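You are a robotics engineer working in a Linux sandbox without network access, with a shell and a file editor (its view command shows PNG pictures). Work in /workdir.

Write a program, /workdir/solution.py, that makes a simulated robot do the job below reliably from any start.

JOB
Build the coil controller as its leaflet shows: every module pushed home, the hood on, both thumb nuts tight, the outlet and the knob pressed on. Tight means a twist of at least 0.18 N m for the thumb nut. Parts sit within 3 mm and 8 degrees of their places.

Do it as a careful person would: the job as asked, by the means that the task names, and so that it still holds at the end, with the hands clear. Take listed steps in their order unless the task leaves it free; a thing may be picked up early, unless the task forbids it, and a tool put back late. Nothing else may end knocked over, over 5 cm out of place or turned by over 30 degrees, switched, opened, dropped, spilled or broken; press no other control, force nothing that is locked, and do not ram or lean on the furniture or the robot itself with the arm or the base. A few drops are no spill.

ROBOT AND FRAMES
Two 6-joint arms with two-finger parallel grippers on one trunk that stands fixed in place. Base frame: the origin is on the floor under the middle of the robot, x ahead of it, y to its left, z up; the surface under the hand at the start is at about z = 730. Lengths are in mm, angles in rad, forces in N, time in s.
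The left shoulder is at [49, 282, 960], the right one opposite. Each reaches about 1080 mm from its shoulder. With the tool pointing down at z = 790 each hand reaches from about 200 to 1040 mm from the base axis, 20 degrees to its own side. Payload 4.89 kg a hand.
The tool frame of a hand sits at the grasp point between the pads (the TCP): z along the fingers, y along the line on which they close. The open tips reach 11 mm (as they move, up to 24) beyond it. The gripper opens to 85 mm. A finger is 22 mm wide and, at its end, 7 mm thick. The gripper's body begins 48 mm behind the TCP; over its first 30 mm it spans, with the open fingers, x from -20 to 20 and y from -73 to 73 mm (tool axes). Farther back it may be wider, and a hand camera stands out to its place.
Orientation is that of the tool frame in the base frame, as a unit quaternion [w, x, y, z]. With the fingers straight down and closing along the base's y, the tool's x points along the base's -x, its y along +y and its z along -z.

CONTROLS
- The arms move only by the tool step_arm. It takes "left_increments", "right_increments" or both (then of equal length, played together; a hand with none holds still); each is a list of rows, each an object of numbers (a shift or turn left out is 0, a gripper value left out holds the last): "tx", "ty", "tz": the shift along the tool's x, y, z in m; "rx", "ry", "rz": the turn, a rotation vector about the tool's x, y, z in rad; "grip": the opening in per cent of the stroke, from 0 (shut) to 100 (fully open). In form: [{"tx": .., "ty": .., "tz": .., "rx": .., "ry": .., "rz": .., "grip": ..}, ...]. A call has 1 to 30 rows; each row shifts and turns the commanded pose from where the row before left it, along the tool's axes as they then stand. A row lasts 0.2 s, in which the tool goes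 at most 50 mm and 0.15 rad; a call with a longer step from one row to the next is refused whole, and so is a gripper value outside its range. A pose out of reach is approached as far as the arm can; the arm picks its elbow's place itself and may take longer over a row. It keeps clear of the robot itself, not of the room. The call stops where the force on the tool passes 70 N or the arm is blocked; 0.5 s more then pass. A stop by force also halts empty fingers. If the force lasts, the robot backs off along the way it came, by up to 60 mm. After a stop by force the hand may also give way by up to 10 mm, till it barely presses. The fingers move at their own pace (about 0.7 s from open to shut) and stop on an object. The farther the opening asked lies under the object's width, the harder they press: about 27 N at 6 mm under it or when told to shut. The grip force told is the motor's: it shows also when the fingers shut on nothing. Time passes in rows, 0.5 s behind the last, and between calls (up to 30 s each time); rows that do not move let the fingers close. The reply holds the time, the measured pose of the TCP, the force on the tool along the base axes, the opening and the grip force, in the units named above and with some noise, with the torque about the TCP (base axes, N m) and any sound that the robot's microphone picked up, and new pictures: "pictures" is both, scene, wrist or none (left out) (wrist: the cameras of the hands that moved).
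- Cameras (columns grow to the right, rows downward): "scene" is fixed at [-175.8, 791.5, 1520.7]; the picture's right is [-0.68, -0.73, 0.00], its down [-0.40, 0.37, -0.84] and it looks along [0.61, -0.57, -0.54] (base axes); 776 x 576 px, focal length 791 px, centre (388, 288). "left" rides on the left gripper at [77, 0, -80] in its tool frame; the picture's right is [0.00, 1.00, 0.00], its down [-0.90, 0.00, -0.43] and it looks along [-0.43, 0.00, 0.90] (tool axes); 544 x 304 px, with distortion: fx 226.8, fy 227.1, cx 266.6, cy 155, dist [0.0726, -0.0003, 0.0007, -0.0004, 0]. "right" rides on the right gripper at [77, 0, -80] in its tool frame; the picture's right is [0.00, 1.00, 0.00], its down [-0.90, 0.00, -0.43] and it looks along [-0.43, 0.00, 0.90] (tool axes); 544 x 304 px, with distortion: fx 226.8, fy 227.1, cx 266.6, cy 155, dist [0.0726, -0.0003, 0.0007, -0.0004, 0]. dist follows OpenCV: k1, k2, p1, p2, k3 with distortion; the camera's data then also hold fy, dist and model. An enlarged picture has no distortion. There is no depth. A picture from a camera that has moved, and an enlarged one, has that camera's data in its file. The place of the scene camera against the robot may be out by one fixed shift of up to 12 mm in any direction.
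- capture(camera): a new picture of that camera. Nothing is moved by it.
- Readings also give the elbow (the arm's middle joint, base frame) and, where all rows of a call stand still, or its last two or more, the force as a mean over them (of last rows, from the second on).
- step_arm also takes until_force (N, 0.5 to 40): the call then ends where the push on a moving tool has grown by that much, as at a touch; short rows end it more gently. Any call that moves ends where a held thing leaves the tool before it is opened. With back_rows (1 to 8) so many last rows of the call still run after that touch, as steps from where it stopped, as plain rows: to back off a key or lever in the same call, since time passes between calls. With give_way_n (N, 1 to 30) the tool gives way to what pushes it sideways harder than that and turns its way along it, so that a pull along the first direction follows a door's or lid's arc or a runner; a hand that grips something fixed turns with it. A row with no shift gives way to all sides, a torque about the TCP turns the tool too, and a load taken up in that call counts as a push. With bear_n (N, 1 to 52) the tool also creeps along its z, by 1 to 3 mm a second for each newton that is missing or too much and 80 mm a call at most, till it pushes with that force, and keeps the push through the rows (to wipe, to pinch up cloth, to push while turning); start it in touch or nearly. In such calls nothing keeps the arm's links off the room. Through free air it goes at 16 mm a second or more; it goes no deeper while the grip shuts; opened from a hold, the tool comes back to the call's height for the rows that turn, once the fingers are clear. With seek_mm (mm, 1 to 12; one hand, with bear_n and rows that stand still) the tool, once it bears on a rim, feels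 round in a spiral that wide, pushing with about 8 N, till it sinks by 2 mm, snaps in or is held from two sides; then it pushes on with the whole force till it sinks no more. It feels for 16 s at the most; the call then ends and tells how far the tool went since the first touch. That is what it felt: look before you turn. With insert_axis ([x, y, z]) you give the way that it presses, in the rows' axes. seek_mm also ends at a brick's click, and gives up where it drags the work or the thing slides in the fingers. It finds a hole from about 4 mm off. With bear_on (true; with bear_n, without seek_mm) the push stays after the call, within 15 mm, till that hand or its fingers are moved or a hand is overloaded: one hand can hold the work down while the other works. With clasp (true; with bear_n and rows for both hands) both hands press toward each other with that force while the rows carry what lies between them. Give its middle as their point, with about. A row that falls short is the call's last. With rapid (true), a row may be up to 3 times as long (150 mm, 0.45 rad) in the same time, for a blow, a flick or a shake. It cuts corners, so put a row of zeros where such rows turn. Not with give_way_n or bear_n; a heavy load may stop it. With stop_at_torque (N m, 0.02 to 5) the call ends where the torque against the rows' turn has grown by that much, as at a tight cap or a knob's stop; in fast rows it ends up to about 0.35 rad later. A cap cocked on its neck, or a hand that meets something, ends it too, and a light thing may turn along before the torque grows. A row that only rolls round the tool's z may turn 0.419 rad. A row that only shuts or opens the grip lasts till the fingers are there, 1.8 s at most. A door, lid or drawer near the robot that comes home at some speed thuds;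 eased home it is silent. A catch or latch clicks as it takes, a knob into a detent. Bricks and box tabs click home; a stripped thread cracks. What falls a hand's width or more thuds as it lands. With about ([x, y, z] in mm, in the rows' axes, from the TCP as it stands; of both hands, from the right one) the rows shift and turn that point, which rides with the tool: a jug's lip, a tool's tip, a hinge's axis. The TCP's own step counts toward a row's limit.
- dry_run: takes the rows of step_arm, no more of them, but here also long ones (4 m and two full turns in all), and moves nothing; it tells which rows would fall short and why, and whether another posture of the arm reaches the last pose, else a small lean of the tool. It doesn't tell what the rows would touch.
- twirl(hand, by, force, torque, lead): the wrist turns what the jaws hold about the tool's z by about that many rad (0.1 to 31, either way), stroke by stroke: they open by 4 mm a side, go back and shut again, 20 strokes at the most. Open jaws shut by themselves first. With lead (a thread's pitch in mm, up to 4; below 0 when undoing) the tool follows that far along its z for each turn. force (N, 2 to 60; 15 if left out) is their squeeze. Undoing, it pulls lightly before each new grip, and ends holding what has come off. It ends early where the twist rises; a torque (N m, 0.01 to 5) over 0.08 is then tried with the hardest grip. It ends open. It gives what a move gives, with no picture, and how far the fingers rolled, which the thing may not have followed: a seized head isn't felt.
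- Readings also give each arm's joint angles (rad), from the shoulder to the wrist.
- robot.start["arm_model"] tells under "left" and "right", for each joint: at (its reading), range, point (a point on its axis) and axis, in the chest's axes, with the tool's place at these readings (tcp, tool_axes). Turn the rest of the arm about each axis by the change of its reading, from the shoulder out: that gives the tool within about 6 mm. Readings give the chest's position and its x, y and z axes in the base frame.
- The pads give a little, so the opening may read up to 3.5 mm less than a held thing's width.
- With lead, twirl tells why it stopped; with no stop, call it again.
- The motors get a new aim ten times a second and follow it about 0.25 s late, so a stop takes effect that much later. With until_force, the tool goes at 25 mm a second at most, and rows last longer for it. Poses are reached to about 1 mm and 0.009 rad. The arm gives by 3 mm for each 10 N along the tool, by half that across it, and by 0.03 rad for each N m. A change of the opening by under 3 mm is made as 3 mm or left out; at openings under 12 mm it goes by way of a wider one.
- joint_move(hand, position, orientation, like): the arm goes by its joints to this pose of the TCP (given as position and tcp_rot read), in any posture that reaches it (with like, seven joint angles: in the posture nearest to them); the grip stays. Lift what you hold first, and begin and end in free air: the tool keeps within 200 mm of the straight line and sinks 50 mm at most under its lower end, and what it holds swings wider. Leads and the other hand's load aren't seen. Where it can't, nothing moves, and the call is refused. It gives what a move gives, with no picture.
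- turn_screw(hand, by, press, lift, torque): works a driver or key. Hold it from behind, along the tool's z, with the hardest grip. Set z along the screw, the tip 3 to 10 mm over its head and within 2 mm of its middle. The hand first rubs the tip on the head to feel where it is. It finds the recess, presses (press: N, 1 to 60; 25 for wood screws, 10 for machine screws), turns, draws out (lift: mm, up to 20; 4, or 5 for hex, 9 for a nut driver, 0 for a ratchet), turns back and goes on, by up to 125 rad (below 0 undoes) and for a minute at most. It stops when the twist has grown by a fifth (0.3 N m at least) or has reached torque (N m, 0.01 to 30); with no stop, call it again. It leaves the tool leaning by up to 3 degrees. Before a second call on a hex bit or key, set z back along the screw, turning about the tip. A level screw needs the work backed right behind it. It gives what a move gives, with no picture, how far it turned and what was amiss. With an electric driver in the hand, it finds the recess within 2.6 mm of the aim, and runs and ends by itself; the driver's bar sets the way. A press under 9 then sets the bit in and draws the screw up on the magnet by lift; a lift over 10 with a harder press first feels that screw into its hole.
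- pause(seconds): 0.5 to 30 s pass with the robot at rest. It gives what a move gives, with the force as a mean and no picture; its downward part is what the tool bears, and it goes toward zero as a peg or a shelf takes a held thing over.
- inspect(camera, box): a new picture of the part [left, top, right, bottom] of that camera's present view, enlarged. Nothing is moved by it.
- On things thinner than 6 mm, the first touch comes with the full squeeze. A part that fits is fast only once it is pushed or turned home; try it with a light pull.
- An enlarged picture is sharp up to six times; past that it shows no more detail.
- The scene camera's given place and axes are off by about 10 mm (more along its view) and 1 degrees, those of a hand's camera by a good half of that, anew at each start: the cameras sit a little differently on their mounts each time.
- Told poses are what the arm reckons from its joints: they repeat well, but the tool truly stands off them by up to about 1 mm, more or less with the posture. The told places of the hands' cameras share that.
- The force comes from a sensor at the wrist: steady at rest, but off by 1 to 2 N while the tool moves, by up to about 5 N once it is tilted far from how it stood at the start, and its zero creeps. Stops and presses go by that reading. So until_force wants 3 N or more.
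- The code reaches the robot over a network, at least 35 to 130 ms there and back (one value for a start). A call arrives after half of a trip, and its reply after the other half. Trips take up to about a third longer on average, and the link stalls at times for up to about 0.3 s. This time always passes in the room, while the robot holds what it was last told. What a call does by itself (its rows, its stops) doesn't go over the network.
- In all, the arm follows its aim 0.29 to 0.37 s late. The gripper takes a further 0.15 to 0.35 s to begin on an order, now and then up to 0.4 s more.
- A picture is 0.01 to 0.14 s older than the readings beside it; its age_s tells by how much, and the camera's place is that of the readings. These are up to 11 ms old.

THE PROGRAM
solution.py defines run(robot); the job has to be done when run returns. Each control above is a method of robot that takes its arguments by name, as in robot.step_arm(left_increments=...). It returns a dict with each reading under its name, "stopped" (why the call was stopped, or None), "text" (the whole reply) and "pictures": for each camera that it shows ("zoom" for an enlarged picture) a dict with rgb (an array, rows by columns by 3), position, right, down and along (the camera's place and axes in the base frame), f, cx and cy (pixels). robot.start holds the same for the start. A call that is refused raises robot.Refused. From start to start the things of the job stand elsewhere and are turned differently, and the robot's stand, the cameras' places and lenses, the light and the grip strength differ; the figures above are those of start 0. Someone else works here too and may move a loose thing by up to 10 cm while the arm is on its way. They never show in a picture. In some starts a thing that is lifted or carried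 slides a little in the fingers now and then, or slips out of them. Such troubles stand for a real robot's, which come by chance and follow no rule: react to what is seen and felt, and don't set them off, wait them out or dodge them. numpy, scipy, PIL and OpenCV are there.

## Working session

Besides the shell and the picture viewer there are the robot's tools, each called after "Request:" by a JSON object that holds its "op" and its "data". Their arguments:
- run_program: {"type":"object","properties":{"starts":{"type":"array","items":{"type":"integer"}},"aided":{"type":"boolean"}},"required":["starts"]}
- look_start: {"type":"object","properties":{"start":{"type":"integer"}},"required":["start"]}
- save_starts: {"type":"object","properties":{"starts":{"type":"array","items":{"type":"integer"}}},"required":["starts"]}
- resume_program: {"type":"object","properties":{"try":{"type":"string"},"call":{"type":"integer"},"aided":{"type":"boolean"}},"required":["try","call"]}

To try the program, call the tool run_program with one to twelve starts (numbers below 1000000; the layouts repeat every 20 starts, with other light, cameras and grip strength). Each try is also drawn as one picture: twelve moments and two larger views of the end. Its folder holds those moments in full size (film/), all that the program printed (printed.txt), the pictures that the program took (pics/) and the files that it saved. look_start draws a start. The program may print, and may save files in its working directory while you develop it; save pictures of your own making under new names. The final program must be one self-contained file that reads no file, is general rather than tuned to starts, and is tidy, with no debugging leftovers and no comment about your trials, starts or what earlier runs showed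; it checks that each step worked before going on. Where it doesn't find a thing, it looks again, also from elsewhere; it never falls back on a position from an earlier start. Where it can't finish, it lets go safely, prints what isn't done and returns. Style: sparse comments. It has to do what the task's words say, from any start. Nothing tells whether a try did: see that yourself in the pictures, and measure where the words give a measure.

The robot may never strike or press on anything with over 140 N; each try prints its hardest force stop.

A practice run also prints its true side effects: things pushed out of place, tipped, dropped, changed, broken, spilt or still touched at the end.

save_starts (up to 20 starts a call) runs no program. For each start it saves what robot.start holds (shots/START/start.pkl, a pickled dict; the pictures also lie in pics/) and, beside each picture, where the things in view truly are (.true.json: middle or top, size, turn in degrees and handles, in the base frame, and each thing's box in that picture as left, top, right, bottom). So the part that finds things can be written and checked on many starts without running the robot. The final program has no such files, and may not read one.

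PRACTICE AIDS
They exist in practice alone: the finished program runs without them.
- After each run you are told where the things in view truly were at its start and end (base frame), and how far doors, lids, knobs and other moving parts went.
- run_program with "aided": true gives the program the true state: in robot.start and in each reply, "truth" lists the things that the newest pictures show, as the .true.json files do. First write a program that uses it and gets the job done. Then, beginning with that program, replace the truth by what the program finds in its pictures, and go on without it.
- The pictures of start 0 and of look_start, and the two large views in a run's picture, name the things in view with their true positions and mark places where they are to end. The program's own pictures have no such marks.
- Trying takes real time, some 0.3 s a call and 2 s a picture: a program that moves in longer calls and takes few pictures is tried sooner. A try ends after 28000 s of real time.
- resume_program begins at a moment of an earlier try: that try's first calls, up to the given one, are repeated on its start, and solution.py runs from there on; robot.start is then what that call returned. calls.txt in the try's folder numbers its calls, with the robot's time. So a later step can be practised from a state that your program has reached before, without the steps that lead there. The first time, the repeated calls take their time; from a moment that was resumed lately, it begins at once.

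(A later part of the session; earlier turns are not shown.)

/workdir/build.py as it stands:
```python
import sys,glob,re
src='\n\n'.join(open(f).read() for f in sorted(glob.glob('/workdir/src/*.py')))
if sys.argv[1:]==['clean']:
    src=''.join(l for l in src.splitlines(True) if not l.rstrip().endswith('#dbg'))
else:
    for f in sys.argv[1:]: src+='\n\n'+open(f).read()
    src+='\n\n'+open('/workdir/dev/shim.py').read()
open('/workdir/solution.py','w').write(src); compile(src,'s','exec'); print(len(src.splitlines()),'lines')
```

```bash
cd /workdir && python3 dev/lint.py; python3 build.py && wc -l solution.py src/*.py && ls runs | tail -15
```

```text
unused def run
undefined set()
1878 lines
  1878 solution.py
   230 src/a_geom.py
   281 src/b_vision.py
   154 src/c_things.py
   149 src/c_zfind.py
   241 src/d_hand.py
    80 src/e_cell.py
   211 src/f_search.py
   174 src/g_grasps.py
   301 src/h_job.py
  3699 total
014_start34
014_start37
014_start38
015_start26
015_start27
015_start28
015_start30
015_start31
015_start32
015_start33
015_start35
015_start36
015_start39
015_start41
015_start58
```

```bash
cd /workdir && cat src/h_job.py src/g_grasps.py
```

```text
# ---------------------------------------------------------------- handling parts

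def pick(cell, part, hand, grasp):
    kind = part.kind
    hand.travel(part.T @ grasp.tool @ shift(z=-50), grasp.opening)
    view, others = hand.shoot(part.place, 2 * kind.size[0] + 60), cell.near(part.place, part)
    fits = [fit(kind.shape, T, [view], (1.5, 1, 0.7, 0.5), (1, 1, 1, 0.01, 0.01, 0.01), others=others)
            for T in (part.T, snap(kind.shape, part.T, view, 10, 2, others))]
    score, T = best((support(kind.shape, T, [view], others), T) for T in fits)[0]
    moved, part.T = norm((T - part.T)[:3, 3]), None
    keep(f'pick {kind.name}', [view], kind.shape, T, others)  #dbg
    note('pick', kind.name, moved, support(kind.shape, T, [view], others), likeness(kind, T, [view], others))  #dbg
    if moved > 3.5 or score < 0.45 or likeness(kind, T, [view], others) < kind.share / 2:
        raise Failed(f'the {kind.name} is no longer where it was')
    goal = T @ grasp.tool
    part.tried.append(grasp.manner)
    if not hand.feel(goal, 5):
        note('touched', twist(inv(goal) @ hand.T))  #dbg
        if hand.miss(goal) > 3:
            hand.play([goal @ shift(z=-50)], step=15)
            raise Failed(f'the fingers met something at the {kind.name}')
        hand.play([hand.T @ shift(z=-1)], still=1)
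    hand.take(part, T, grasp)
    note('took', hand.gap, twist(inv(goal) @ hand.T))  #dbg
    hand.held, part.origin = inv(grasp.tool), goal


def put_down(cell, hand):
    """Sets the load on a free spot of the table; the hood goes back to where it came from."""
    part = hand.load
    if part.kind is HOOD:
        goal = part.origin
    else:
        goal = pose(R=rot(attitude(hand.T[:3, :3])[1] * Z) @ DOWN)
        goal = shift(z=TABLE + 0.5 - apply(goal, hand.points('corners'))[:, 2].min()) @ goal
        cloud = cell.cloud()[::5, :2]
        spots = grid(np.arange(400, cell.chassis[0, 3] + 61, 20), cell.chassis[1, 3] + np.arange(-360, 441, 20))
        spots = spots[hand.side * spots[:, 1] > -80]
        room = np.array([np.linalg.norm(cloud - p, axis=1).min() for p in spots])
        score = np.minimum(room, 85) - 0.1 * np.linalg.norm(spots - hand.T[:2, 3], axis=1)
        goals = [shift(*spots[k]) @ goal for k in np.argsort(-score)]
        goal = next(filter(hand.arm.reaches, goals), goals[0])
    hand.travel(shift(z=14) @ goal)
    hand.feel(shift(z=-0.5) @ goal, 4, 3)
    T = hand.T @ hand.held
    part.place, part.pins, part.moves = part.kind.centre(T), T[:3, 0], part.moves + 1
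    hand.let_go()


def sight(hand, views, others=(), spin=True):
    """Measures how the load sits in the hand."""
    kind = hand.load.kind
    T = remeasure(kind, hand.T @ hand.held, hand.T, views, others, spin)
    keep(f'sight {kind.name}', views, kind.shape, T, others)  #dbg
    note('sight', kind.name, twist(inv(hand.T) @ T @ inv(hand.held)), np.array([support(kind.shape, T, [v], others) for v in views]))  #dbg
    if support(kind.shape, T, views, others) < 0.35:
        raise Failed(f'the {kind.name} does not sit in the fingers as it should')
    hand.held = inv(hand.T) @ T


def meeting(cell, giver, theirs):
    """A pose of the load in front of the robot at which the other hand reaches it, too."""
    mine, cloud = inv(giver.held), cell.cloud()
    local = frame(mine[:3, 2] + theirs[:3, 2] - 0.02 * mine[:3, 0], mine[:3, 2] - theirs[:3, 2])
    for up, yaw, x in itertools.product((15, 70, 130), (0, 0.4, -0.4, 0.8, -0.8), (450, 540, 390)):
        T = pose((x, 0, TRAVEL + up), frame(-Z, rot(yaw * Z) @ (-giver.side * Y)) @ local.T)
        T = T @ shift(*-giver.load.kind.middle)
        tools = ((giver, T @ mine), (giver.other, T @ theirs), (giver.other, T @ theirs @ shift(z=-80)))
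        if all(hand.arm.reaches(tool) and hand.clearance(tool, cloud) > 22 for hand, tool in tools):
            return T
    raise Failed('the hands cannot meet')


def hand_over(cell, giver):
    part, taker = giver.load, giver.other
    options = list(top_grasps(cell, part, taker, DEPTHS + (8, 6.5)))

    def choose(options):
        grasp = partner(options, giver.solid, inv(giver.held))[1]
        if grasp is None:
            raise Failed(f'the {part.kind.name} leaves no room for the other hand')
        return grasp

    grasp = choose(options)
    T = meeting(cell, giver, grasp.tool)
    giver.travel(T @ inv(giver.held))
    taker.travel(T @ grasp.tool @ shift(z=-60), 50, beside=True)
    views = [hand.shoot(part.kind.centre(T), 110) for hand in (giver, taker)]
    views[0].blockers, views[1].blockers = [(taker.solid, taker.T)], [(giver.solid, giver.T)]
    sight(giver, views)
    T = giver.T @ giver.held
    grasp = choose([(cost + norm(twist(inv(taker.T) @ T @ g.tool)[3:]), g) for cost, g in options])
    goal = T @ grasp.tool
    taker.play([goal @ shift(z=-60), goal @ shift(z=-grasp.depth - 8)], step=15, grip=grasp.opening, still=2)
    if not taker.feel(goal, 4, 3):
        note('touched', twist(inv(goal) @ taker.T))  #dbg
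        if taker.miss(goal) > max(2, grasp.depth - 7):
            taker.play([goal @ shift(z=-60)], step=15)
            raise Failed('the hands got in each other\'s way')
    taker.take(part, T, grasp)
    note('taken over', taker.gap, grasp.depth, twist(inv(goal) @ taker.T), _CALLS[-1][2][taker.name + '_force'])  #dbg
    giver.let_go()
    giver.play([shift(y=70 * giver.side, z=30) @ giver.T], step=30)


# ---------------------------------------------------------------- fitting parts

def watch(cell, hand, part, T, width):
    """Views of the part at T from this hand and from the other, and whether they could be tied to the chassis."""
    watcher, big = hand.other, part.kind is HOOD
    place, width = (T[:3, 3] + cell.seat(part)[:3, 3]) / 2 + (22 if big else 6) * Z, 400 if big else width
    views = [hand.shoot(place, width), watcher.look(place, width, 380 if big else 320, 1.05, 2.4 * watcher.side, True)]
    views[0].blockers, views[1].blockers = [(watcher.solid, watcher.T)], [(hand.solid, hand.T)]
    tied = anchor(cell, views, part, [(part.kind.shape, T)])
    if not tied: keep('lost anchor', views, cell.assembly, cell.chassis, [(part.kind.shape, T)])  #dbg
    return views, tied


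def above(cell, hand, height, steady=True):
    """The tool's pose that holds the load so high over its seat; if steady, turned as the hand is by now."""
    part = hand.load
    spin = best_seat(cell, part, hand, inv(hand.held), hand.width, steady, -0.7)[1]
    if spin is None:
        raise Failed(f'the {part.kind.name} cannot be fitted as it is held')
    return cell.seat(part) @ shift(z=height) @ spin @ inv(hand.held)


def line_up(cell, hand):
    """Brings the load to just above where it begins to engage: a first look from higher up, then closer ones."""
    part, high = hand.load, True
    for look in range(7):
        goal = above(cell, hand, part.lead + (24 if high else 11), look > 0)
        if hand.miss(goal) > 45:
            hand.travel(goal)
        elif not hand.feel(goal, 6):
            raise Failed(f'the {part.kind.name} met something above its seat')
        views, tied = watch(cell, hand, part, hand.T @ hand.held, 160 if high else 125)
        if not tied:
            hand.play([shift(z=40) @ hand.raised(hand.T)], step=20)
            find_chassis(cell, hand.other)
            high = True
            continue
        sight(hand, views, [(cell.assembly, cell.chassis)], high)
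        off = hand.miss(above(cell, hand, part.lead + (24 if high else 11)))
        if not high and off < 2.5 + 0.3 * look:
            goal = above(cell, hand, part.lead + 4)
            if hand.feel(goal, 6):
                hand.settle(goal, 0.4)
                return
        high = off > 30
    raise Failed(f'the {part.kind.name} could not be lined up')


def bear(cell, hand, force, seek=False):
    """Pushes the load down, and tells how far above its seat it then is."""
    feeling = {'seek_mm': 2.5} if seek else {}
    hand.play([], still=10, bear_n=force, insert_axis=[float(v) for v in -hand.T[2, :3]], **feeling)
    left = (hand.T @ hand.held - cell.seat(hand.load))[2, 3]
    note('bear', force, left, np.array(_CALLS[-1][2][hand.name + '_force']))  #dbg
    return left


def press(cell, hand, seek):
    """Pushes the load home, and tells whether it went."""
    part, cell.heard = hand.load, ''
    for force in (14, 26, 38):
        left = bear(cell, hand, force, seek and force == 14)
        if 'snap' in cell.heard or part.kind is HOOD and left < 1.5:
            return True
        if left > part.lead - 1.5 and force > 20:
            break
    return left < 2


def screw(cell, hand):
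    """Feels the nut onto its stud and runs it down; tells whether it got on and withstands the twist."""
    part, lowest = hand.load, above(cell, hand, -1)[2, 3]
    if bear(cell, hand, 5) > part.lead - 2.5 and bear(cell, hand, 8, True) > part.lead - 2.5:
        return False
    hand.load = None
    for _ in range(6):
        stop = cell.call('twirl', hand=hand.name, by=20, force=15, torque=TIGHT, lead=PITCH)['stopped']
        note('twirl', hand.T[2, 3] - lowest - 1, hand.gap, stop)  #dbg
        if hand.T[2, 3] < lowest:
            hand.play([shift(z=lowest + 1 - hand.T[2, 3]) @ hand.T], still=1)
        if stop:
            hand.grip(0)
            if hand.gap < hand.width - 4:
                break
            start, cell.heard = hand.T, ''
            hand.play([start @ turn(0.03 * k * Z) for k in range(1, 16)], stop_at_torque=0.85 * TIGHT)
            note('twist test', 'torque grew' in cell.heard, twist(inv(start) @ hand.T), hand.gap, _CALLS[-1][2][hand.name + '_moment'])  #dbg
            if 'torque grew' in cell.heard:
                return True
            hand.grip(hand.width + 8)
    hand.let_go(hand.width + 8)
    raise Failed('the thumb nut does not tighten')


def is_on_seat(cell, part, T, height):
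    d = inv(cell.seat(part)) @ T
    along = 1 if part.kind.is_round else d[0, 0] if part.kind is HOOD else abs(d[0, 0])
    return norm(d[:2, 3]) < 2.7 and -3 < d[2, 3] < height and d[2, 2] > 0.994 and along > 0.99


def is_home(cell, part, hand):
    """Looks at the part that the hand has just let go of."""
    kind, seat = part.kind, cell.seat(part)
    views = watch(cell, hand, part, seat, 140)[0]
    others, found = [(cell.assembly, cell.chassis)], []
    for z in (0, 3, 6, part.lead):
        T = fit(kind.shape, seat @ shift(z=z), views, (2, 1.5, 1, 0.6), (2, 2, 3, 0.05, 0.05, 0.05), others=others)
        found.append((gain(kind.shape, T, views, others), T))
    T = best(found)[0][1]
    keep(f'home {kind.name}', views, kind.shape, T, others)  #dbg
    note('home', kind.name, twist(inv(cell.seat(part)) @ T), np.array([support(kind.shape, T, [v], others) for v in views]))  #dbg
    if support(kind.shape, T, views, others) > 0.38 and is_on_seat(cell, part, T, 1.8):
        return True
    find_chassis(cell, hand)
    return False


def attempt(cell, part):
    """One go at a part; tells whether it is in its place after it."""
    if part.T is None:
        find(cell, part)
    if is_on_seat(cell, part, part.T, 1.2) and part.fast:
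        return True
    engaged = is_on_seat(cell, part, part.T, part.lead - 2)
    hand, grasp, then = choose_grasp(cell, part)
    pick(cell, part, hand, grasp)
    if not engaged:
        part.fast = False
        hand.play([shift(z=20) @ hand.T], step=7)
    if then == 'move':
        put_down(cell, hand)
        return False
    if then == 'pass':
        hand_over(cell, hand)
        hand = hand.other
    part.place = part.kind.centre(cell.seat(part))
    for go in range(3):
        if go or not engaged:
            line_up(cell, hand)
            hand.feel(above(cell, hand, 0), 4, 2)
            note('contact', twist(inv(above(cell, hand, 0)) @ hand.T))  #dbg
        part.fast = screw(cell, hand) if part.kind is NUT else press(cell, hand, go == 2)
        if part.fast:
            break
        hand.play([above(cell, hand, part.lead + 6)], step=5, still=1)
    else:
        raise Failed(f'the {part.kind.name} does not go in')
    hand.let_go(hand.width + 8)
    return is_home(cell, part, hand)


def free_hands(cell):
    for hand in cell.hands:
        if not hand.load:
            hand.play([hand.raised(hand.T)], step=20)
    for hand in cell.hands:
        if hand.load:
            put_down(cell, hand)


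def build(cell):
    for part in cell.parts:
        for _ in range(16):
            try:
                free_hands(cell)
                part.fitted = attempt(cell, part)
            except Lost:
                raise
            except (Failed, ValueError) as trouble:
                note('EXC', _tb.format_exc()) if not isinstance(trouble, Failed) else 0  #dbg
                print(f'Trying again: {trouble}.')
                note('TROUBLE', trouble)  #dbg
                part.T = None
            if part.fitted:
                break
        else:
            raise Failed(f'the {part.kind.name} could not be fitted')
        note('FITTED', part.kind.name)  #dbg
        part.T, cell.assembly = None, cell.assembly.joined(part.kind.shape, part.seat, part.kind is HOOD)


def run(robot):
    cell = Cell(robot)
    try:
        get_bearings(cell)
        take_stock(cell)
        build(cell)
    except (Failed, ValueError) as trouble:
        print(f'Stopped: {trouble}.')
    for step in (functools.partial(free_hands, cell), cell.left.park, cell.right.park):
        try:
            step()
        except Failed as trouble:
            print(f'While clearing away: {trouble}.')
    left = [part.kind.name for part in cell.parts if not part.fitted]
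    print('Not done: ' + ', '.join(left) + '.' if left else 'The coil controller is built.')
# ---------------------------------------------------------------- choosing grasps

DEPTHS = (16, 12, 10)


class Grasp:
    """A way to hold a part: tool is the tool's pose in the part's axes, depth how far the tips reach over it."""

    def __init__(self, width, across, along, tips, depth, spare, cost):
        self.width, self.least, self.opening, self.depth = width, width - 4.5, width + spare, depth
        self.tool = pose(tips - tip(width) * along, frame(along, across))
        self.cost = cost + 0.15 * (9 - spare)
        self.solid = gripper(round(self.opening), round(width))
        self.manner = round(width), round(tips[2] / 4), round(3 * along[2])


def from_top(kind, depths=DEPTHS, asides=(0,)):
    turns = circle(np.pi / (12 if kind.is_round else 2))
    for a, depth, aside, spare in itertools.product(turns, depths, asides, (9, 5)):
        across = rot(a * Z) @ Y
        middle, size = (DISPLAY_AT, DISPLAY) if kind is HOOD else ((0, 0), kind.size[:2])
        width = size[0] if kind.is_round else np.abs(across[:2]) @ size
        if depth <= kind.height - 3:
            cost = 0.12 * (16 - depth) + 0.6 * max(0, 10 - depth) + 0.6 * abs(across[0]) + 0.02 * (across[1] < 0)
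            tips = vec(*middle, kind.height - depth) + aside * np.cross(across, Z)
            yield Grasp(width, across, -Z, tips, depth, spare, cost + 0.1 * abs(aside))


def from_side(kind, T, heights):
    """Grasps of a lying or upturned part, with the middle of the pads at these heights on it."""
    down = -T[2, :3]
    level = heading(down) + np.pi / 2
    turns = circle(np.pi / 2) if not kind.is_round else circle(0.4) if down[2] > 0.8 else level + vec(0, -0.3, 0.3)
    for a in turns:
        across = rot(a * Z) @ X
        inward = np.cross(across, Z)
        width, thick = (kind.size[0] if kind.is_round else np.abs(v) @ kind.size for v in (across, inward))
        for pitch, beyond, z, sign, spare in itertools.product((0, -0.35, 0.35, 0.97, 1.57), (10, 8, 5.5, 4, 2.5),
                                                               heights, (1, -1), (9, 5)):
            along = np.cos(pitch) * inward + np.sin(pitch) * Z
            covered = z + min(11 / np.cos(pitch), beyond / max(np.sin(pitch), 0.01))
            if along @ down < 0.3 or covered < 4 + kind.waist * (width < kind.size[1] + 1):
                continue
            cost = 0.2 * (10 - beyond) + 0.03 * abs(kind.height / 2 - z) + 0.5 * (sign * np.cross(across, along)[2] > 0)
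            yield Grasp(width, sign * across, along, z * Z + beyond * along, thick / 2 + beyond, spare,
                        cost + 2 * (abs(pitch) == 0.35) + 2 * (beyond < 3 and thick < 21))


def askew(kind, T):
    """Grasps across one end of a lying part that turn it a little as they shut."""
    for grasp in from_side(kind, T, (-2, kind.height + 1, kind.height + 4)):
        if grasp.opening > grasp.width + 6:
            for a in (-0.5, -0.28, 0.28, 0.5):
                skewed = copy.copy(grasp)
                grip = apply(grasp.tool, tip(grasp.width) * Z)
                end = np.clip(grip[2], 4, kind.height - 4) * Z
                skewed.tool = shift(*end) @ turn(a * grasp.tool[:3, 2]) @ shift(*-end) @ grasp.tool
                skewed.cost += 1 + 4 * abs(a)
                yield skewed


def by_ends(kind, T):
    """Grasps that only serve to take a lying part out of a tight spot."""
    down = -T[2, :3] * (1, 1, 0) + 1e-6
    along = unit(down if kind.is_round else down * (np.abs(down) == np.abs(down).max()))
    for beyond, aside, sign, spare in itertools.product((8, 5.5, 4, 2.5), (0, -3, 3, -6, 6, -8, 8), (1, -1), (9, 5)):
        tips = (kind.height - kind.below) / 2 * Z + beyond * along + aside * np.cross(Z, along)
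        grasp = Grasp(kind.height + kind.below, sign * Z, along, tips, 12 + beyond, spare,
                      1 + 0.2 * (10 - beyond) + 0.15 * abs(aside))
        grasp.least -= kind.below
        yield grasp


def tight(room, least=0.8):
    """The cost of having so little room."""
    return np.inf if room < least else max(0.0, 3.0 - room) * 2 + (20 if room < 0.8 else 0)


def cheapest(options, extra):
    """The option with the least sum of its own cost and an extra one that is dear to work out."""
    choice = np.inf, None
    for cost, option in sorted(options, key=lambda item: item[0]):
        if cost >= choice[0]:
            break
        choice = min(choice, (cost + extra(option), option), key=lambda item: item[0])
    return choice


def best_seat(cell, part, hand, tool, width, steady=False, least=0.8):
    """Of the turns in which the part fits, the one that leaves most room for a hand that holds it so: cost and pose."""
    kind, cloud = part.kind, apply(cell.chassis, cell.assembly.surface)
    turns = [0] if kind.labelled or kind is HOOD else vec(0, np.pi)
    if kind.is_round and kind is not CAPACITOR:
        turns = turns - heading(tool[:, 0])

    def cramped(P):
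        return tight(cell.clearance(gripper(round(width + 7), round(width)), cell.seat(part) @ P @ tool, cloud), least)

    def awkward(P):
        x = (cell.chassis @ P @ tool)[:3, 0]
        return 9 * (x @ hand.T[:3, 0] < 0) if steady else 0.3 * (hand.side * x[1] < 0)

    return cheapest([(awkward(turn(a * Z)), turn(a * Z)) for a in turns], cramped)


def top_grasps(cell, part, hand, depths=DEPTHS):
    """The grasps with which this hand can fit the part, with their costs."""
    seats = {}
    for grasp in from_top(part.kind, depths):
        key = (grasp.tool.round(2).tobytes() if part.kind is CAPACITOR or not part.kind.is_round else grasp.depth)
        if key not in seats:
            seats[key] = best_seat(cell, part, hand, grasp.tool, grasp.width)[0]
        if np.isfinite(seats[key]):
            yield grasp.cost + seats[key], grasp


def partner(options, solid, tool):
    """The best of these grasps beside a hand that already holds the part with that tool pose."""
    points = apply(tool, solid.surface[np.argsort(-solid.surface[:, 2])])

    def cramped(grasp):
        for count in (200, 1200, None):
            cost = tight(grasp.solid.distance(apply(inv(grasp.tool), points[:count])).min())
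            if cost == np.inf:
                break
        return cost

    return cheapest(options, cramped)


def choose_grasp(cell, part):
    """The hand, its grasp, and what follows: 'fit' at once, 'pass' to the other hand, or 'move' to a free place."""
    kind, T = part.kind, part.T
    cloud = cell.cloud(part)
    cloud = cloud[np.linalg.norm(cloud - T[:3, 3], axis=1) < 260]
    first = cell.hand_for(T[:3, 3])

    def trouble(option):
        hand, grasp, then = option
        tool = T @ grasp.tool
        cost = 0.0
        for back in (0, 12, 30):
            cost = max(cost, tight(cell.clearance(grasp.solid, tool @ shift(z=-back), cloud, TABLE - 0.8), -1.5))
            if cost == np.inf:
                return cost
        if not (hand.arm.reaches(tool) and hand.arm.reaches(shift(z=110) @ tool)):
            return np.inf
        if then != 'pass':
            return cost
        key = hand, *(grasp.tool[2] if kind.is_round and kind is not CAPACITOR else grasp.tool.ravel()).round(2)
        if key not in partners:
            partners[key] = partner(tops[hand.other], gripper(round(grasp.width)), grasp.tool)[0]
        return cost + partners[key]

    tops, partners = {hand: list(top_grasps(cell, part, hand)) for hand in cell.hands}, {}
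    for hand in (first, first.other):
        options = [(cost, grasp, 'fit') for cost, grasp in tops[hand]]
        if kind is not HOOD:
            low, middle = max(kind.height - 25, kind.waist - 5, -1), kind.height / 2
            # Two hands cannot meet head on.
            options += [(grasp.cost + 3, grasp, 'pass') for grasp in from_side(kind, T, (low, middle))
                        if grasp.tool[2, 2] < 0.9]
            options += [(grasp.cost + 8 + 3 * part.moves, grasp, 'move') for grasp in (
                *from_side(kind, T, (-2, middle, kind.height - 3, kind.height + 3)), *from_top(kind, asides=(0, -5, 5)),
                *by_ends(kind, T), *askew(kind, T))]
        leans = [angle(T[:3, :3] @ grasp.tool[:3, 2], -Z) for _, grasp, _ in options]
        repeats = [part.tried.count(grasp.manner) for _, grasp, _ in options]
        cost, choice = cheapest([(cost + lean + 1.5 * n * (n - 1), (hand, grasp, then))
                                 for (cost, grasp, then), lean, n in zip(options, leans, repeats) if lean < 0.85],
                                trouble)
        if choice:
            note('grasp', kind.name, hand.name, choice[2], cost, choice[1].tool, choice[1].opening)  #dbg
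            return choice
    raise Failed(f'the fingers find no room at the {kind.name}')
```

```bash
cd /workdir && cat src/e_cell.py src/f_search.py src/c_zfind.py
```

```text
# ---------------------------------------------------------------- the work place

# The bench stands in a corner: how far from the chassis the arms may go, behind it, to its right and to its left.
BEHIND, RIGHT, LEFT = 380, 720, 820


class Part:
    """A loose part: T is its pose while that is known, place is where to look for it first."""

    def __init__(self, kind, seat, lead):
        self.kind, self.seat, self.lead = kind, seat, lead
        self.T, self.place, self.origin, self.pins, self.moves = None, None, None, None, 0
        self.fast, self.fitted, self.tried = False, False, []


class Cell:
    """The robot and what is known of the things round it."""

    def __init__(self, robot):
        self.robot = robot
        self.left, self.right = self.hands = Hand(self, 'left', 1), Hand(self, 'right', -1)
        self.left.other, self.right.other = self.right, self.left
        self.parts = [Part(*step) for step in PLAN]
        self.assembly, self.chassis, self.leaflet, self.trays = chassis_close_up(), None, None, {}
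        self.heard = ''

    def call(self, control, **arguments):
        try:
            reply = getattr(self.robot, control)(**arguments)
        except self.robot.Refused as error:
            raise Failed(f'{control} was refused: {error}')
        self.heard += reply['text']
        for hand in self.hands:
            hand.read(reply)
        slipped = 'left the' in (reply.get('stopped') or '')
        for hand in self.hands:
            if hand.load and hand.gap < (hand.width - 2 if slipped else hand.width / 2):
                part, hand.load = hand.load, None
                part.place = part.kind.centre(hand.T @ hand.held)
                raise Failed(f'the {part.kind.name} slipped out of the {hand.name} hand')
        return reply

    def solids(self, without=None):
        found = [] if self.chassis is None else [(self.assembly, self.chassis)]
        found += [(part.kind.shape, part.T) for part in self.parts if part.T is not None and part is not without]
        return found + list(self.trays.items())

    def near(self, place, without=None):
        """The things that may hide a part of something at this place."""
        return [(shape, T) for shape, T in self.solids(without) if shape.distance(apply(inv(T), place[None]))[0] < 70]

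    def cloud(self, without=None):
        return np.concatenate([np.zeros((0, 3))] + [apply(T, shape.surface) for shape, T in self.solids(without)])

    def ground(self, place, without):
        """The point under this place on which a thing would rest."""
        cloud = self.cloud(without)
        return vec(*place[:2], max([TABLE, *cloud[np.linalg.norm((cloud - place)[:, :2], axis=1) < 4, 2]]))

    def room(self, points):
        """How far inside the bounds of the work place these points are."""
        x, y = (points - self.chassis[:3, 3])[:, :2].T
        return min(BEHIND - x.max(), y.min() + RIGHT, LEFT - y.max())

    def clearance(self, shape, T, cloud, table=TABLE):
        """The least distance of a shape from the table, the walls, the leaflet and these points."""
        corners = apply(T, shape.corners)
        least = corners[:, 2].min() - table
        if self.chassis is not None:
            least = min(least, self.room(corners))
        if self.leaflet is not None:
            least = min(least, LEAFLET.distance(apply(inv(self.leaflet), corners)).min())
        near = cloud[((cloud > corners.min(0) - 25) & (cloud < corners.max(0) + 25)).all(1)]
        return min(least, shape.distance(apply(inv(T), near)).min()) if len(near) else least

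    def hand_for(self, place):
        return self.left if place[1] > self.chassis[1, 3] - 20 else self.right

    def seat(self, part):
        return self.chassis @ shift(*part.seat)
# ---------------------------------------------------------------- looking for things

def overview(hand, place):
    view = hand.look(place, 2000, 500)
    pixels = view.smooth.reshape(-1, 3)
    light = pixels.mean(1)
    low, high = np.percentile(light, (50, 95))
    table = (light > low) & (light < high)
    hand.balance = (1 / np.median(pixels[table] / light[table, None], 0)).astype(np.float32)
    return view


def spot(shape, views):
    """Rough poses of the chassis in views from high above, the likeliest first."""
    found = []
    for view in views:
        start = shift(*view.at_height(view.size / 2, TABLE))
        rough = best([x for a in circle(0.07) for x in snaps(shape, start @ turn(a * Z), view, 2000, 1)], 12)
        found += best([x for _, T in rough for x in snaps(shape, T, view, 16, 1)])
    return [T for _, T in best(found, 2)]


def calibrate(hand, T):
    """Looks at the chassis from all round to learn how the camera sits; gives the chassis, if it is one."""
    place, side = T[:3, 3] + 20 * Z, hand.side * np.pi / 2
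    views = [hand.look(place, 260, distance, slant, bearing)
             for distance, slant, bearing in ((250, 0, -side), (250, 0.7, np.pi), (290, 0.35, side), (250, 0.2, np.pi))]
    T = solve_mount(CHASSIS, T, views)
    note('calibrated', hand.name, T, support(CHASSIS, T, views))  #dbg
    if support(CHASSIS, T, views) > 0.7:
        return T
    hand.mount = MOUNT
    return None


def get_bearings(cell):
    """Finds the chassis and the leaflet, and brings both hands to agree on where the chassis is."""
    for x, y in ((640, 170), (640, 60), (540, 260), (720, 120)):
        views = [overview(hand, vec(x, hand.side * y, TABLE)) for hand in cell.hands]
        for T in spot(CHASSIS, views):
            cell.leaflet = find_leaflet(views, T[:3, 3])[1]
            first = calibrate(cell.left, T)
            second = None if first is None else calibrate(cell.right, first)
            if second is not None and norm((first - second)[:3, 3]) < 8:
                cell.chassis = pose((*(first + second)[:2, 3] / 2, TABLE), rot(heading((first + second)[:, 0]) * Z))
                for hand, seen in zip(cell.hands, (first, second)):
                    hand.bias, hand.arm.room = (cell.chassis - seen)[:3, 3], cell.room
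                    hand.T = shift(*hand.bias) @ hand.T
                cell.leaflet = find_leaflet(views, cell.chassis[:3, 3])[1]
                return
    raise Failed('the chassis is not to be seen')


def anchor(cell, views, part, others):
    """Measures the chassis anew and shifts each view to agree with it at the part's seat; tells whether it is there."""
    T = fit(cell.assembly, cell.chassis, views, (4, 2.5, 1.5, 1), (4, 4, 0.01, 1e-4, 1e-4, 0.015), others=others)
    local = cell.assembly.around(part.seat, 200 if part.kind is HOOD else 36)
    poses = [fit(local, T, [view], (1.5, 1, 0.6, 0.4), (0.7, 0.7, 0.7, 1e-4, 1e-4, 1e-4), others) for view in views]
    scores = [support(local, P, [view], others) for P, view in zip(poses, views)]
    note('anchor', twist(inv(cell.chassis) @ T), [(P - T)[:3, 3] for P in poses], np.array(scores), support(cell.assembly, T, views, others, slack=0.8))  #dbg
    if max(scores) < 0.3 or support(cell.assembly, T, views, others, slack=0.8) < 0.33:
        return False
    cell.chassis = T
    for view, P, score in zip(views, poses, scores):
        if score > 0.3:
            view.tool = shift(*(T - P)[:3, 3]) @ view.tool
    return True


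def find_chassis(cell, hand):
    """Looks for the chassis again after it has been moved."""
    for dx, dy in ((0, 0), (-60, 70), (-60, -70)):
        view = hand.look(cell.chassis[:3, 3] + (dx, dy, 0), 520, 440)
        found = [x for a in circle(0.05) for x in snaps(cell.assembly, cell.chassis @ turn(a * Z), view, 200, 2)]
        T = fit(cell.assembly, best(found)[0][1], [view], (6, 4, 2.5, 1.5, 1), (9, 9, 0.01, 1e-4, 1e-4, 0.1))
        note('chassis again', T, support(cell.assembly, T, [view]))  #dbg
        if support(cell.assembly, T, [view]) > 0.45:
            cell.chassis = T
            return
    raise Failed('the chassis is not to be seen')


def tile(cell, place):
    return cell.hand_for(place).look(vec(*place[:2], TABLE + 10), 400, 420)


def sightings(cell, part, views, everywhere):
    """Places that look like this part, the likeliest first."""
    kind, found = part.kind, []
    known = [(LEAFLET, cell.leaflet)] + [(p.kind.shape, p.T) for p in cell.parts if p.T is not None]
    if everywhere:
        known += [(p.kind.shape, cell.seat(p)) for p in cell.parts if p.fitted and p.kind is not HOOD]
    else:
        known += [(cell.assembly, cell.chassis)]
    for view in views:
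        view.cover(known)
        if kind.hue and kind is not HOOD:
            seeds = view.blobs(kind.hue, 25, TABLE + 20)[:4]
        else:
            rests = [P for P in kind.rests(1) if everywhere or P[2, 2] > -0.5]
            seeds = [kind.centre(T) for _, T in scan(kind.shape, rests, view, 1 if kind is HOOD else 2, 3)]
        for seed in seeds:
            place = cell.ground(view.at_height(view.project(seed), cell.ground(seed, part)[2] + kind.height / 2), part)
            others = cell.near(place, part)
            for _, T in guesses(kind, place, view, others, 18, 3):
                T = fit(kind.shape, T, [view], (2, 1.5, 1), (3, 3, 3, 0.1, 0.1, 0.1), others=others)
                edges, colour = support(kind.shape, T, [view], others), likeness(kind, T, [view], others)
                if colour > 0.12 and edges > (0.2 if kind.hue else 0.45):
                    whole = view.shows(apply(T, kind.shape.corners)).mean()
                    found.append(((edges + colour) * likely(kind, T, others) * whole, kind.centre(T)))
        view.forget()
    places = []
    for _, place in best(found, 60):
        if all(norm((place - other)[:2]) > 20 for other in places):
            places.append(place)
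    note('sightings', kind.name, [p.round() for p in places[:4]])  #dbg
    return places[:4]


def examine(cell, part, place):
    """Measures the part from close by, and tells whether it is there."""
    kind, hand = part.kind, cell.hand_for(place)
    width, distance = (330, 300) if kind is HOOD else (140, 250)
    place = cell.ground(place, part)
    others = cell.near(place, part)
    views = [hand.look(place + kind.height / 2 * Z, width, distance)]
    starts = guesses(kind, place, views[0], others, 24, 8)
    if starts[0][0] < (0.3 if max(likeness(kind, T, views, others) for _, T in starts) > 0.1 else 0.6):
        note('not there', kind.name, place, starts[0][0])  #dbg
        return False
    views.append(hand.look(kind.centre(starts[0][1]), 0.87 * width, distance - 45, 0.5, np.pi))
    T = measure(kind, starts, views, others)
    keep(f'examine {kind.name}', views, kind.shape, T, others)  #dbg
    note('examine', kind.name, T, np.array([support(kind.shape, T, [v], others) for v in views]), likeness(kind, T, views, others), likely(kind, T, others))  #dbg
    known = [(p.kind, cell.seat(p) if p.fitted else p.T) for p in cell.parts if p is not part and p.kind is not HOOD]
    taken = any(P is not None and other.shape.distance(apply(inv(P), [kind.centre(T)]))[0] < 1 for other, P in known)
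    if taken and kind is not HOOD or not is_there(kind, T, views, others):
        return False
    if kind.is_round and T[2, 2] > 0.95:
        # Hidden pins lie as they were set down, or else along the block's length.
        along = cell.trays.get(BLOCK, cell.chassis)[:3, 0] if part.pins is None else part.pins
        along = along * np.sign(along @ cell.chassis[:3, 0] + 1e-6)
        T = T @ turn(heading(T[:3, :3].T @ along) * Z)
    part.T, part.place = T, kind.centre(T)
    return True


def search(cell, part, views, everywhere):
    for place in sightings(cell, part, views, everywhere):
        try:
            if examine(cell, part, place):
                return True
        except Failed:
            note('examine failed', _tb.format_exc()[-200:])  #dbg
            continue
    return False


def find_tray(cell, shape, views):
    """Finds the block or the mat in views from high above, then measures it from nearer by."""
    known = [(cell.assembly, cell.chassis)] + [item for item in cell.trays.items() if item[0] is not shape]
    found = []
    for view in views:
        view.cover(known + [(LEAFLET, cell.leaflet)])
        found += [(score, T) for score, T in flat_guesses(shape, view)
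                  if score > 0.4 and all(norm((T - P)[:2, 3]) > 150 for _, P in known)]
    for _, T in best(found, 2):
        view = cell.hand_for(T[:3, 3]).look(T[:3, 3], 520, 400)
        others = [item for item in cell.solids() if item[0] is not shape]
        T = fit(shape, T, [view], (4, 2.5, 1.5, 1), (9, 9, 0.1, 1e-3, 1e-3, 0.1), others=others)
        note('tray', _, support(shape, T, [view], others, slack=1), T)  #dbg
        if support(shape, T, [view], others, slack=1) > 0.45:
            cell.trays[shape] = T
            return


def take_stock(cell):
    """Finds the block, the mat and every loose part that is in plain view."""
    middle = cell.chassis[:3, 3]
    overviews = [overview(hand, middle + hand.side * 250 * Y) for hand in cell.hands]
    for shape in (BLOCK, MAT):
        find_tray(cell, shape, overviews)
    tiles = {hand: [tile(cell, middle + (x, hand.side * y, 0))
                    for x, y in ((-90, 110), (-90, 240), (-90, 370), (120, 370), (120, 240), (120, 110))]
             for hand in cell.hands}
    for kind in (HOOD, RELAY, FUSE, CARD, CAPACITOR, PROBE, NUT, POWER, HEAT_SINK, KNOB, OUTLET):
        for part in cell.parts:
            if part.kind is kind:
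                tray = cell.trays.get(BLOCK if part.seat[2] == SOCKET_TOP else MAT)
                part.place = middle if tray is None else tray[:3, 3]
                hands = cell.hands if tray is None else [cell.hand_for(part.place)]
                search(cell, part, overviews if kind is HOOD else [view for h in hands for view in tiles[h]], False)


def find(cell, part):
    """Looks where the part was last, then farther and farther afield."""
    for shape, T in list(cell.trays.items()):
        if shape.distance(apply(inv(T), [part.place]))[0] < 70:
            find_tray(cell, shape, [overview(cell.hand_for(T[:3, 3]), T[:3, 3])])
    if examine(cell, part, part.place):
        return
    places = np.r_[[part.place], part.place + grid(np.arange(-480, 481, 240), np.arange(-845, 846, 130), [0])]
    places = places[(np.abs(places[:, 0] - 630) < 330) & (np.abs(places[:, 1] - cell.chassis[1, 3]) < 620)]
    for place in sorted(places, key=lambda p: norm((p - part.place) * (0.7, 1, 0))):
        try:
            view = overview(cell.hand_for(place), place) if part.kind is HOOD else tile(cell, place)
        except Failed:
            continue
        if search(cell, part, [view], True):
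            return
    raise Lost(f'the {part.kind.name} is not to be seen')
# ---------------------------------------------------------------- finding things in pictures

def scan(shape, poses, view, slack, count):
    """The best fits anywhere in a view from straight above, at most one for each place."""
    start = shift(*view.at_height(view.size / 2, TABLE))
    found = []
    for score, T in best([x for P in poses for x in snaps(shape, start @ P, view, 2000, slack, count=count)], 400):
        if len(found) < count and all(norm((T - P)[:2, 3]) > 25 for _, P in found):
            found.append((score, T))
    return found


def flat_guesses(shape, view):
    """Poses of a big thing that lies level on the table, with their scores."""
    for _, T in scan(shape, [turn(a * Z) for a in circle(0.06, np.pi)], view, 1, 5):
        T = best([x for a in (-0.03, 0, 0.03) for x in snaps(shape, T @ turn(a * Z), view, 16, 1)])[0][1]
        T = fit(shape, T, [view], (5, 3, 2), (9, 9, 0.1, 1e-3, 1e-3, 0.1))
        yield support(shape, T, [view]), T


def find_leaflet(views, behind):
    shifts = grid(np.arange(60, 400, 10), np.arange(-320, 320, 10), [0])
    found = []
    for a in np.arange(-0.5, 0.51, 0.05):
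        T = pose(behind, rot((a - np.pi / 2) * Z)) @ LEAFLET_LEAN
        points, tangents = apply(T, LEAFLET.points[::3]) + shifts[:, None], LEAFLET.tangents[::3] @ T[:3, :3].T
        scores = sum(view.agreement(points, tangents, 2) for view in views)
        found += [(scores[k], shift(*shifts[k]) @ T) for k in np.argsort(-scores)[:6]]
    found = [fit(LEAFLET, T, views, (7, 5, 3, 2), (9, 4, 4, 0.01, 0.03, 0.03)) for _, T in best(found, 16)]
    return best((support(LEAFLET, T, views), T) for T in found)[0]


def likeness(kind, T, views, others=()):
    """The share of the part's body that shows its colour, in the view that shows most."""
    shares = [0.0]
    for view in views:
        seen = apply(T, kind.body[~kind.shape.hides(kind.body, apply(inv(T), view.eye))])
        seen = seen[view.shows(seen, others)]
        if len(seen):
            shares.append(view.pick(view.coloured(kind.hue), seen + 0.2 * (kind.centre(T) - seen)).mean())
    return max(shares)


def gain(shape, T, views, others=()):
    """Grows with every edge that the pose explains, and falls with every one that it gets wrong."""
    count = sum(len(view.outline(shape, T, others)[0]) for view in views)
    return (support(shape, T, views, others) - 0.3) * np.sqrt(count)


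def distinct(scored, count):
    """The best scored poses, no two turned alike."""
    kept = []
    for score, T in best(scored, 60):
        if len(kept) < count and all(abs(T[:3, 0] @ P[:3, 0]) < 0.96 or T[:3, 2] @ P[:3, 2] < 0.96 for _, P in kept):
            kept.append((score, T))
    return kept


def guesses(kind, place, view, others, reach, count):
    """Poses near this place on the ground that fit one view, with their scores."""
    slack = int(np.clip(round(view.scale(place) * (1.1 if kind is not HOOD else 2)), 1, 5))
    found = [snaps(kind.shape, shift(*place) @ P, view, reach, slack, others)[0] for P in kind.rests(1.5)]
    return distinct(found, count)


def likely(kind, T, others):
    """From 0 to 1: parts seldom lean or stand on their heads, and never sink into the table or other things."""
    up = np.abs(T[2, :3])
    lean = np.arccos(min(1.0, max(up[2], norm(up[:2]) if kind.is_round else up.max())))
    depth, buried = TABLE - apply(T, kind.shape.corners)[:, 2].min(), 0.0
    for shape, P in others:
        if kind is not HOOD and shape is not MAT:
            depth = max(depth, -shape.distance(apply(inv(P) @ T, kind.body)).min())
            buried = max(buried, (shape.distance(apply(inv(P) @ T, (kind.body + kind.middle) / 2)) < 0).mean())
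    doubt = lean / 2.5 + max(0.0, depth - 3) / 3 + 5 * max(0.0, buried - 0.3)
    return np.exp(-doubt) * (0.85 if T[2, 2] < -0.7 else 1.0)


def spun(kind, T, views, others):
    """The pose turned about its own axis as the pins or the label tell."""
    if kind is CAPACITOR:
        turned = [T @ turn(a * Z) for a in circle(0.15, np.pi) - np.pi / 2]
        score, P = best((support(kind.shape, P, views, others, 1), P) for P in turned)[0]
        return P if score > max(0.3, support(kind.shape, T, views, others, 1) + 0.05) else T
    if kind.labelled:
        # The name is printed on the back half of the top.
        name = grid(np.linspace(-0.36, 0.36, 40), (0.07, 0.11, 0.15), [1]) * kind.size
        bands, contrast = (apply(T, name), apply(T, name * (1, -1, 1))), 0.0
        for view in views:
            facing = T[:3, 2] @ unit(view.eye - bands[0][0]) > 0.25
            if facing and all(view.shows(band, others).mean() > 0.7 for band in bands):
                back, front = (np.abs(np.diff(view.pick(view.smooth, band).reshape(3, -1, 3), axis=1)).mean()
                               for band in bands)
                contrast += (back - front) / (back + front + 0.05)
        return T @ turn(np.pi * Z) if contrast < -0.28 else T
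    return T


def measure(kind, starts, views, others):
    """The pose that fits all views best, from guesses that fit the first."""
    def scored(T, reaches):
        T = fit(kind.shape, T, views, reaches + (1,), (6, 6, 6, 0.3, 0.3, 0.3), others=others)
        T = fit(kind.shape, spun(kind, T, views, others), views, (0.7, 0.5), (6, 6, 6, 0.3, 0.3, 0.3), others=others)
        return gain(kind.shape, T, views, others) * likely(kind, T, others), T

    def deepened(T):
        shifts = np.arange(-22, 30, 1.0)[:, None] * unit(views[0].eye - kind.centre(T))
        scores = -1e-3 * np.linalg.norm(shifts, axis=1)
        for view in views[1:]:
            points, tangents, _ = kind.shape.edges(apply(inv(T), view.eye))
            scores += view.agreement(apply(T, points) + shifts[:, None], tangents @ T[:3, :3].T, 2)
        return shift(*shifts[np.argmax(scores)]) @ T

    found = [scored(deepened(T), reaches) for _, T in starts for reaches in ((1,), (3, 2, 1.5))]
    lean = 0.06 if kind is HOOD else 0.22
    for phase in (0, 0.5):
        for _, T in distinct(found, 3 if phase == 0 else 1):
            for a in circle(1.1) + phase:
                P = T @ kind.about_middle(T[:3, :3].T @ rot(a * Z) @ X * lean)
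                found.append(scored(deepened(snap(kind.shape, P, views[0], 5, 2, others)), (2, 1.5)))
    found.append(scored(best(found)[0][1] @ kind.about_middle(np.pi * (Z if kind is HOOD else X)), (1,)))
    return best(found)[0][1]


def remeasure(kind, T, tool, views, others, spin):
    """The pose of a held part that may have slid or swung between the pads since it was at T; with spin, or turned."""
    pad = tool @ shift(z=15)
    slides = grid(np.arange(-9, 9.1, 1.5), [0], np.arange(-9, 16.6, 1.5))
    moved = slides @ tool[:3, :3].T
    found = []
    for a in np.linspace(-1, 1, 11) * (0.2 if kind is HOOD else 0.55):
        P, scores = pad @ turn(a * Y) @ inv(pad) @ T, -0.003 * np.linalg.norm(slides, axis=1)
        for view in views:
            points, tangents, _ = kind.shape.edges(apply(inv(P), view.eye))
            seen = np.flatnonzero(view.shows(apply(P, points), others))[::2]
            if len(seen):
                scores += view.agreement(apply(P, points[seen]) + moved[:, None], tangents[seen] @ P[:3, :3].T, 3)
        found += [(scores[k], shift(*moved[k]) @ P) for k in np.argsort(-scores)[:2]]
    fits, loose = [], (3, 3, 3, 0.1, 0.1, 0.1 if spin else 0.01)
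    for P in [T] + [P for _, P in best(found, 5)]:
        P = fit(kind.shape, P, views, (2, 1.5, 1), loose, others=others)
        P = fit(kind.shape, spun(kind, P, views, others) if spin else P, views, (0.7, 0.5, 0.4), loose, others=others)
        fits.append((gain(kind.shape, P, views, others), P))
    return best(fits)[0][1]


def is_there(kind, T, views, others):
    return (min(support(kind.shape, T, [view], others) for view in views) > (0.42 if kind.hue else 0.58)
            and likeness(kind, T, views, others) > kind.share and likely(kind, T, others) > 0.45)
```

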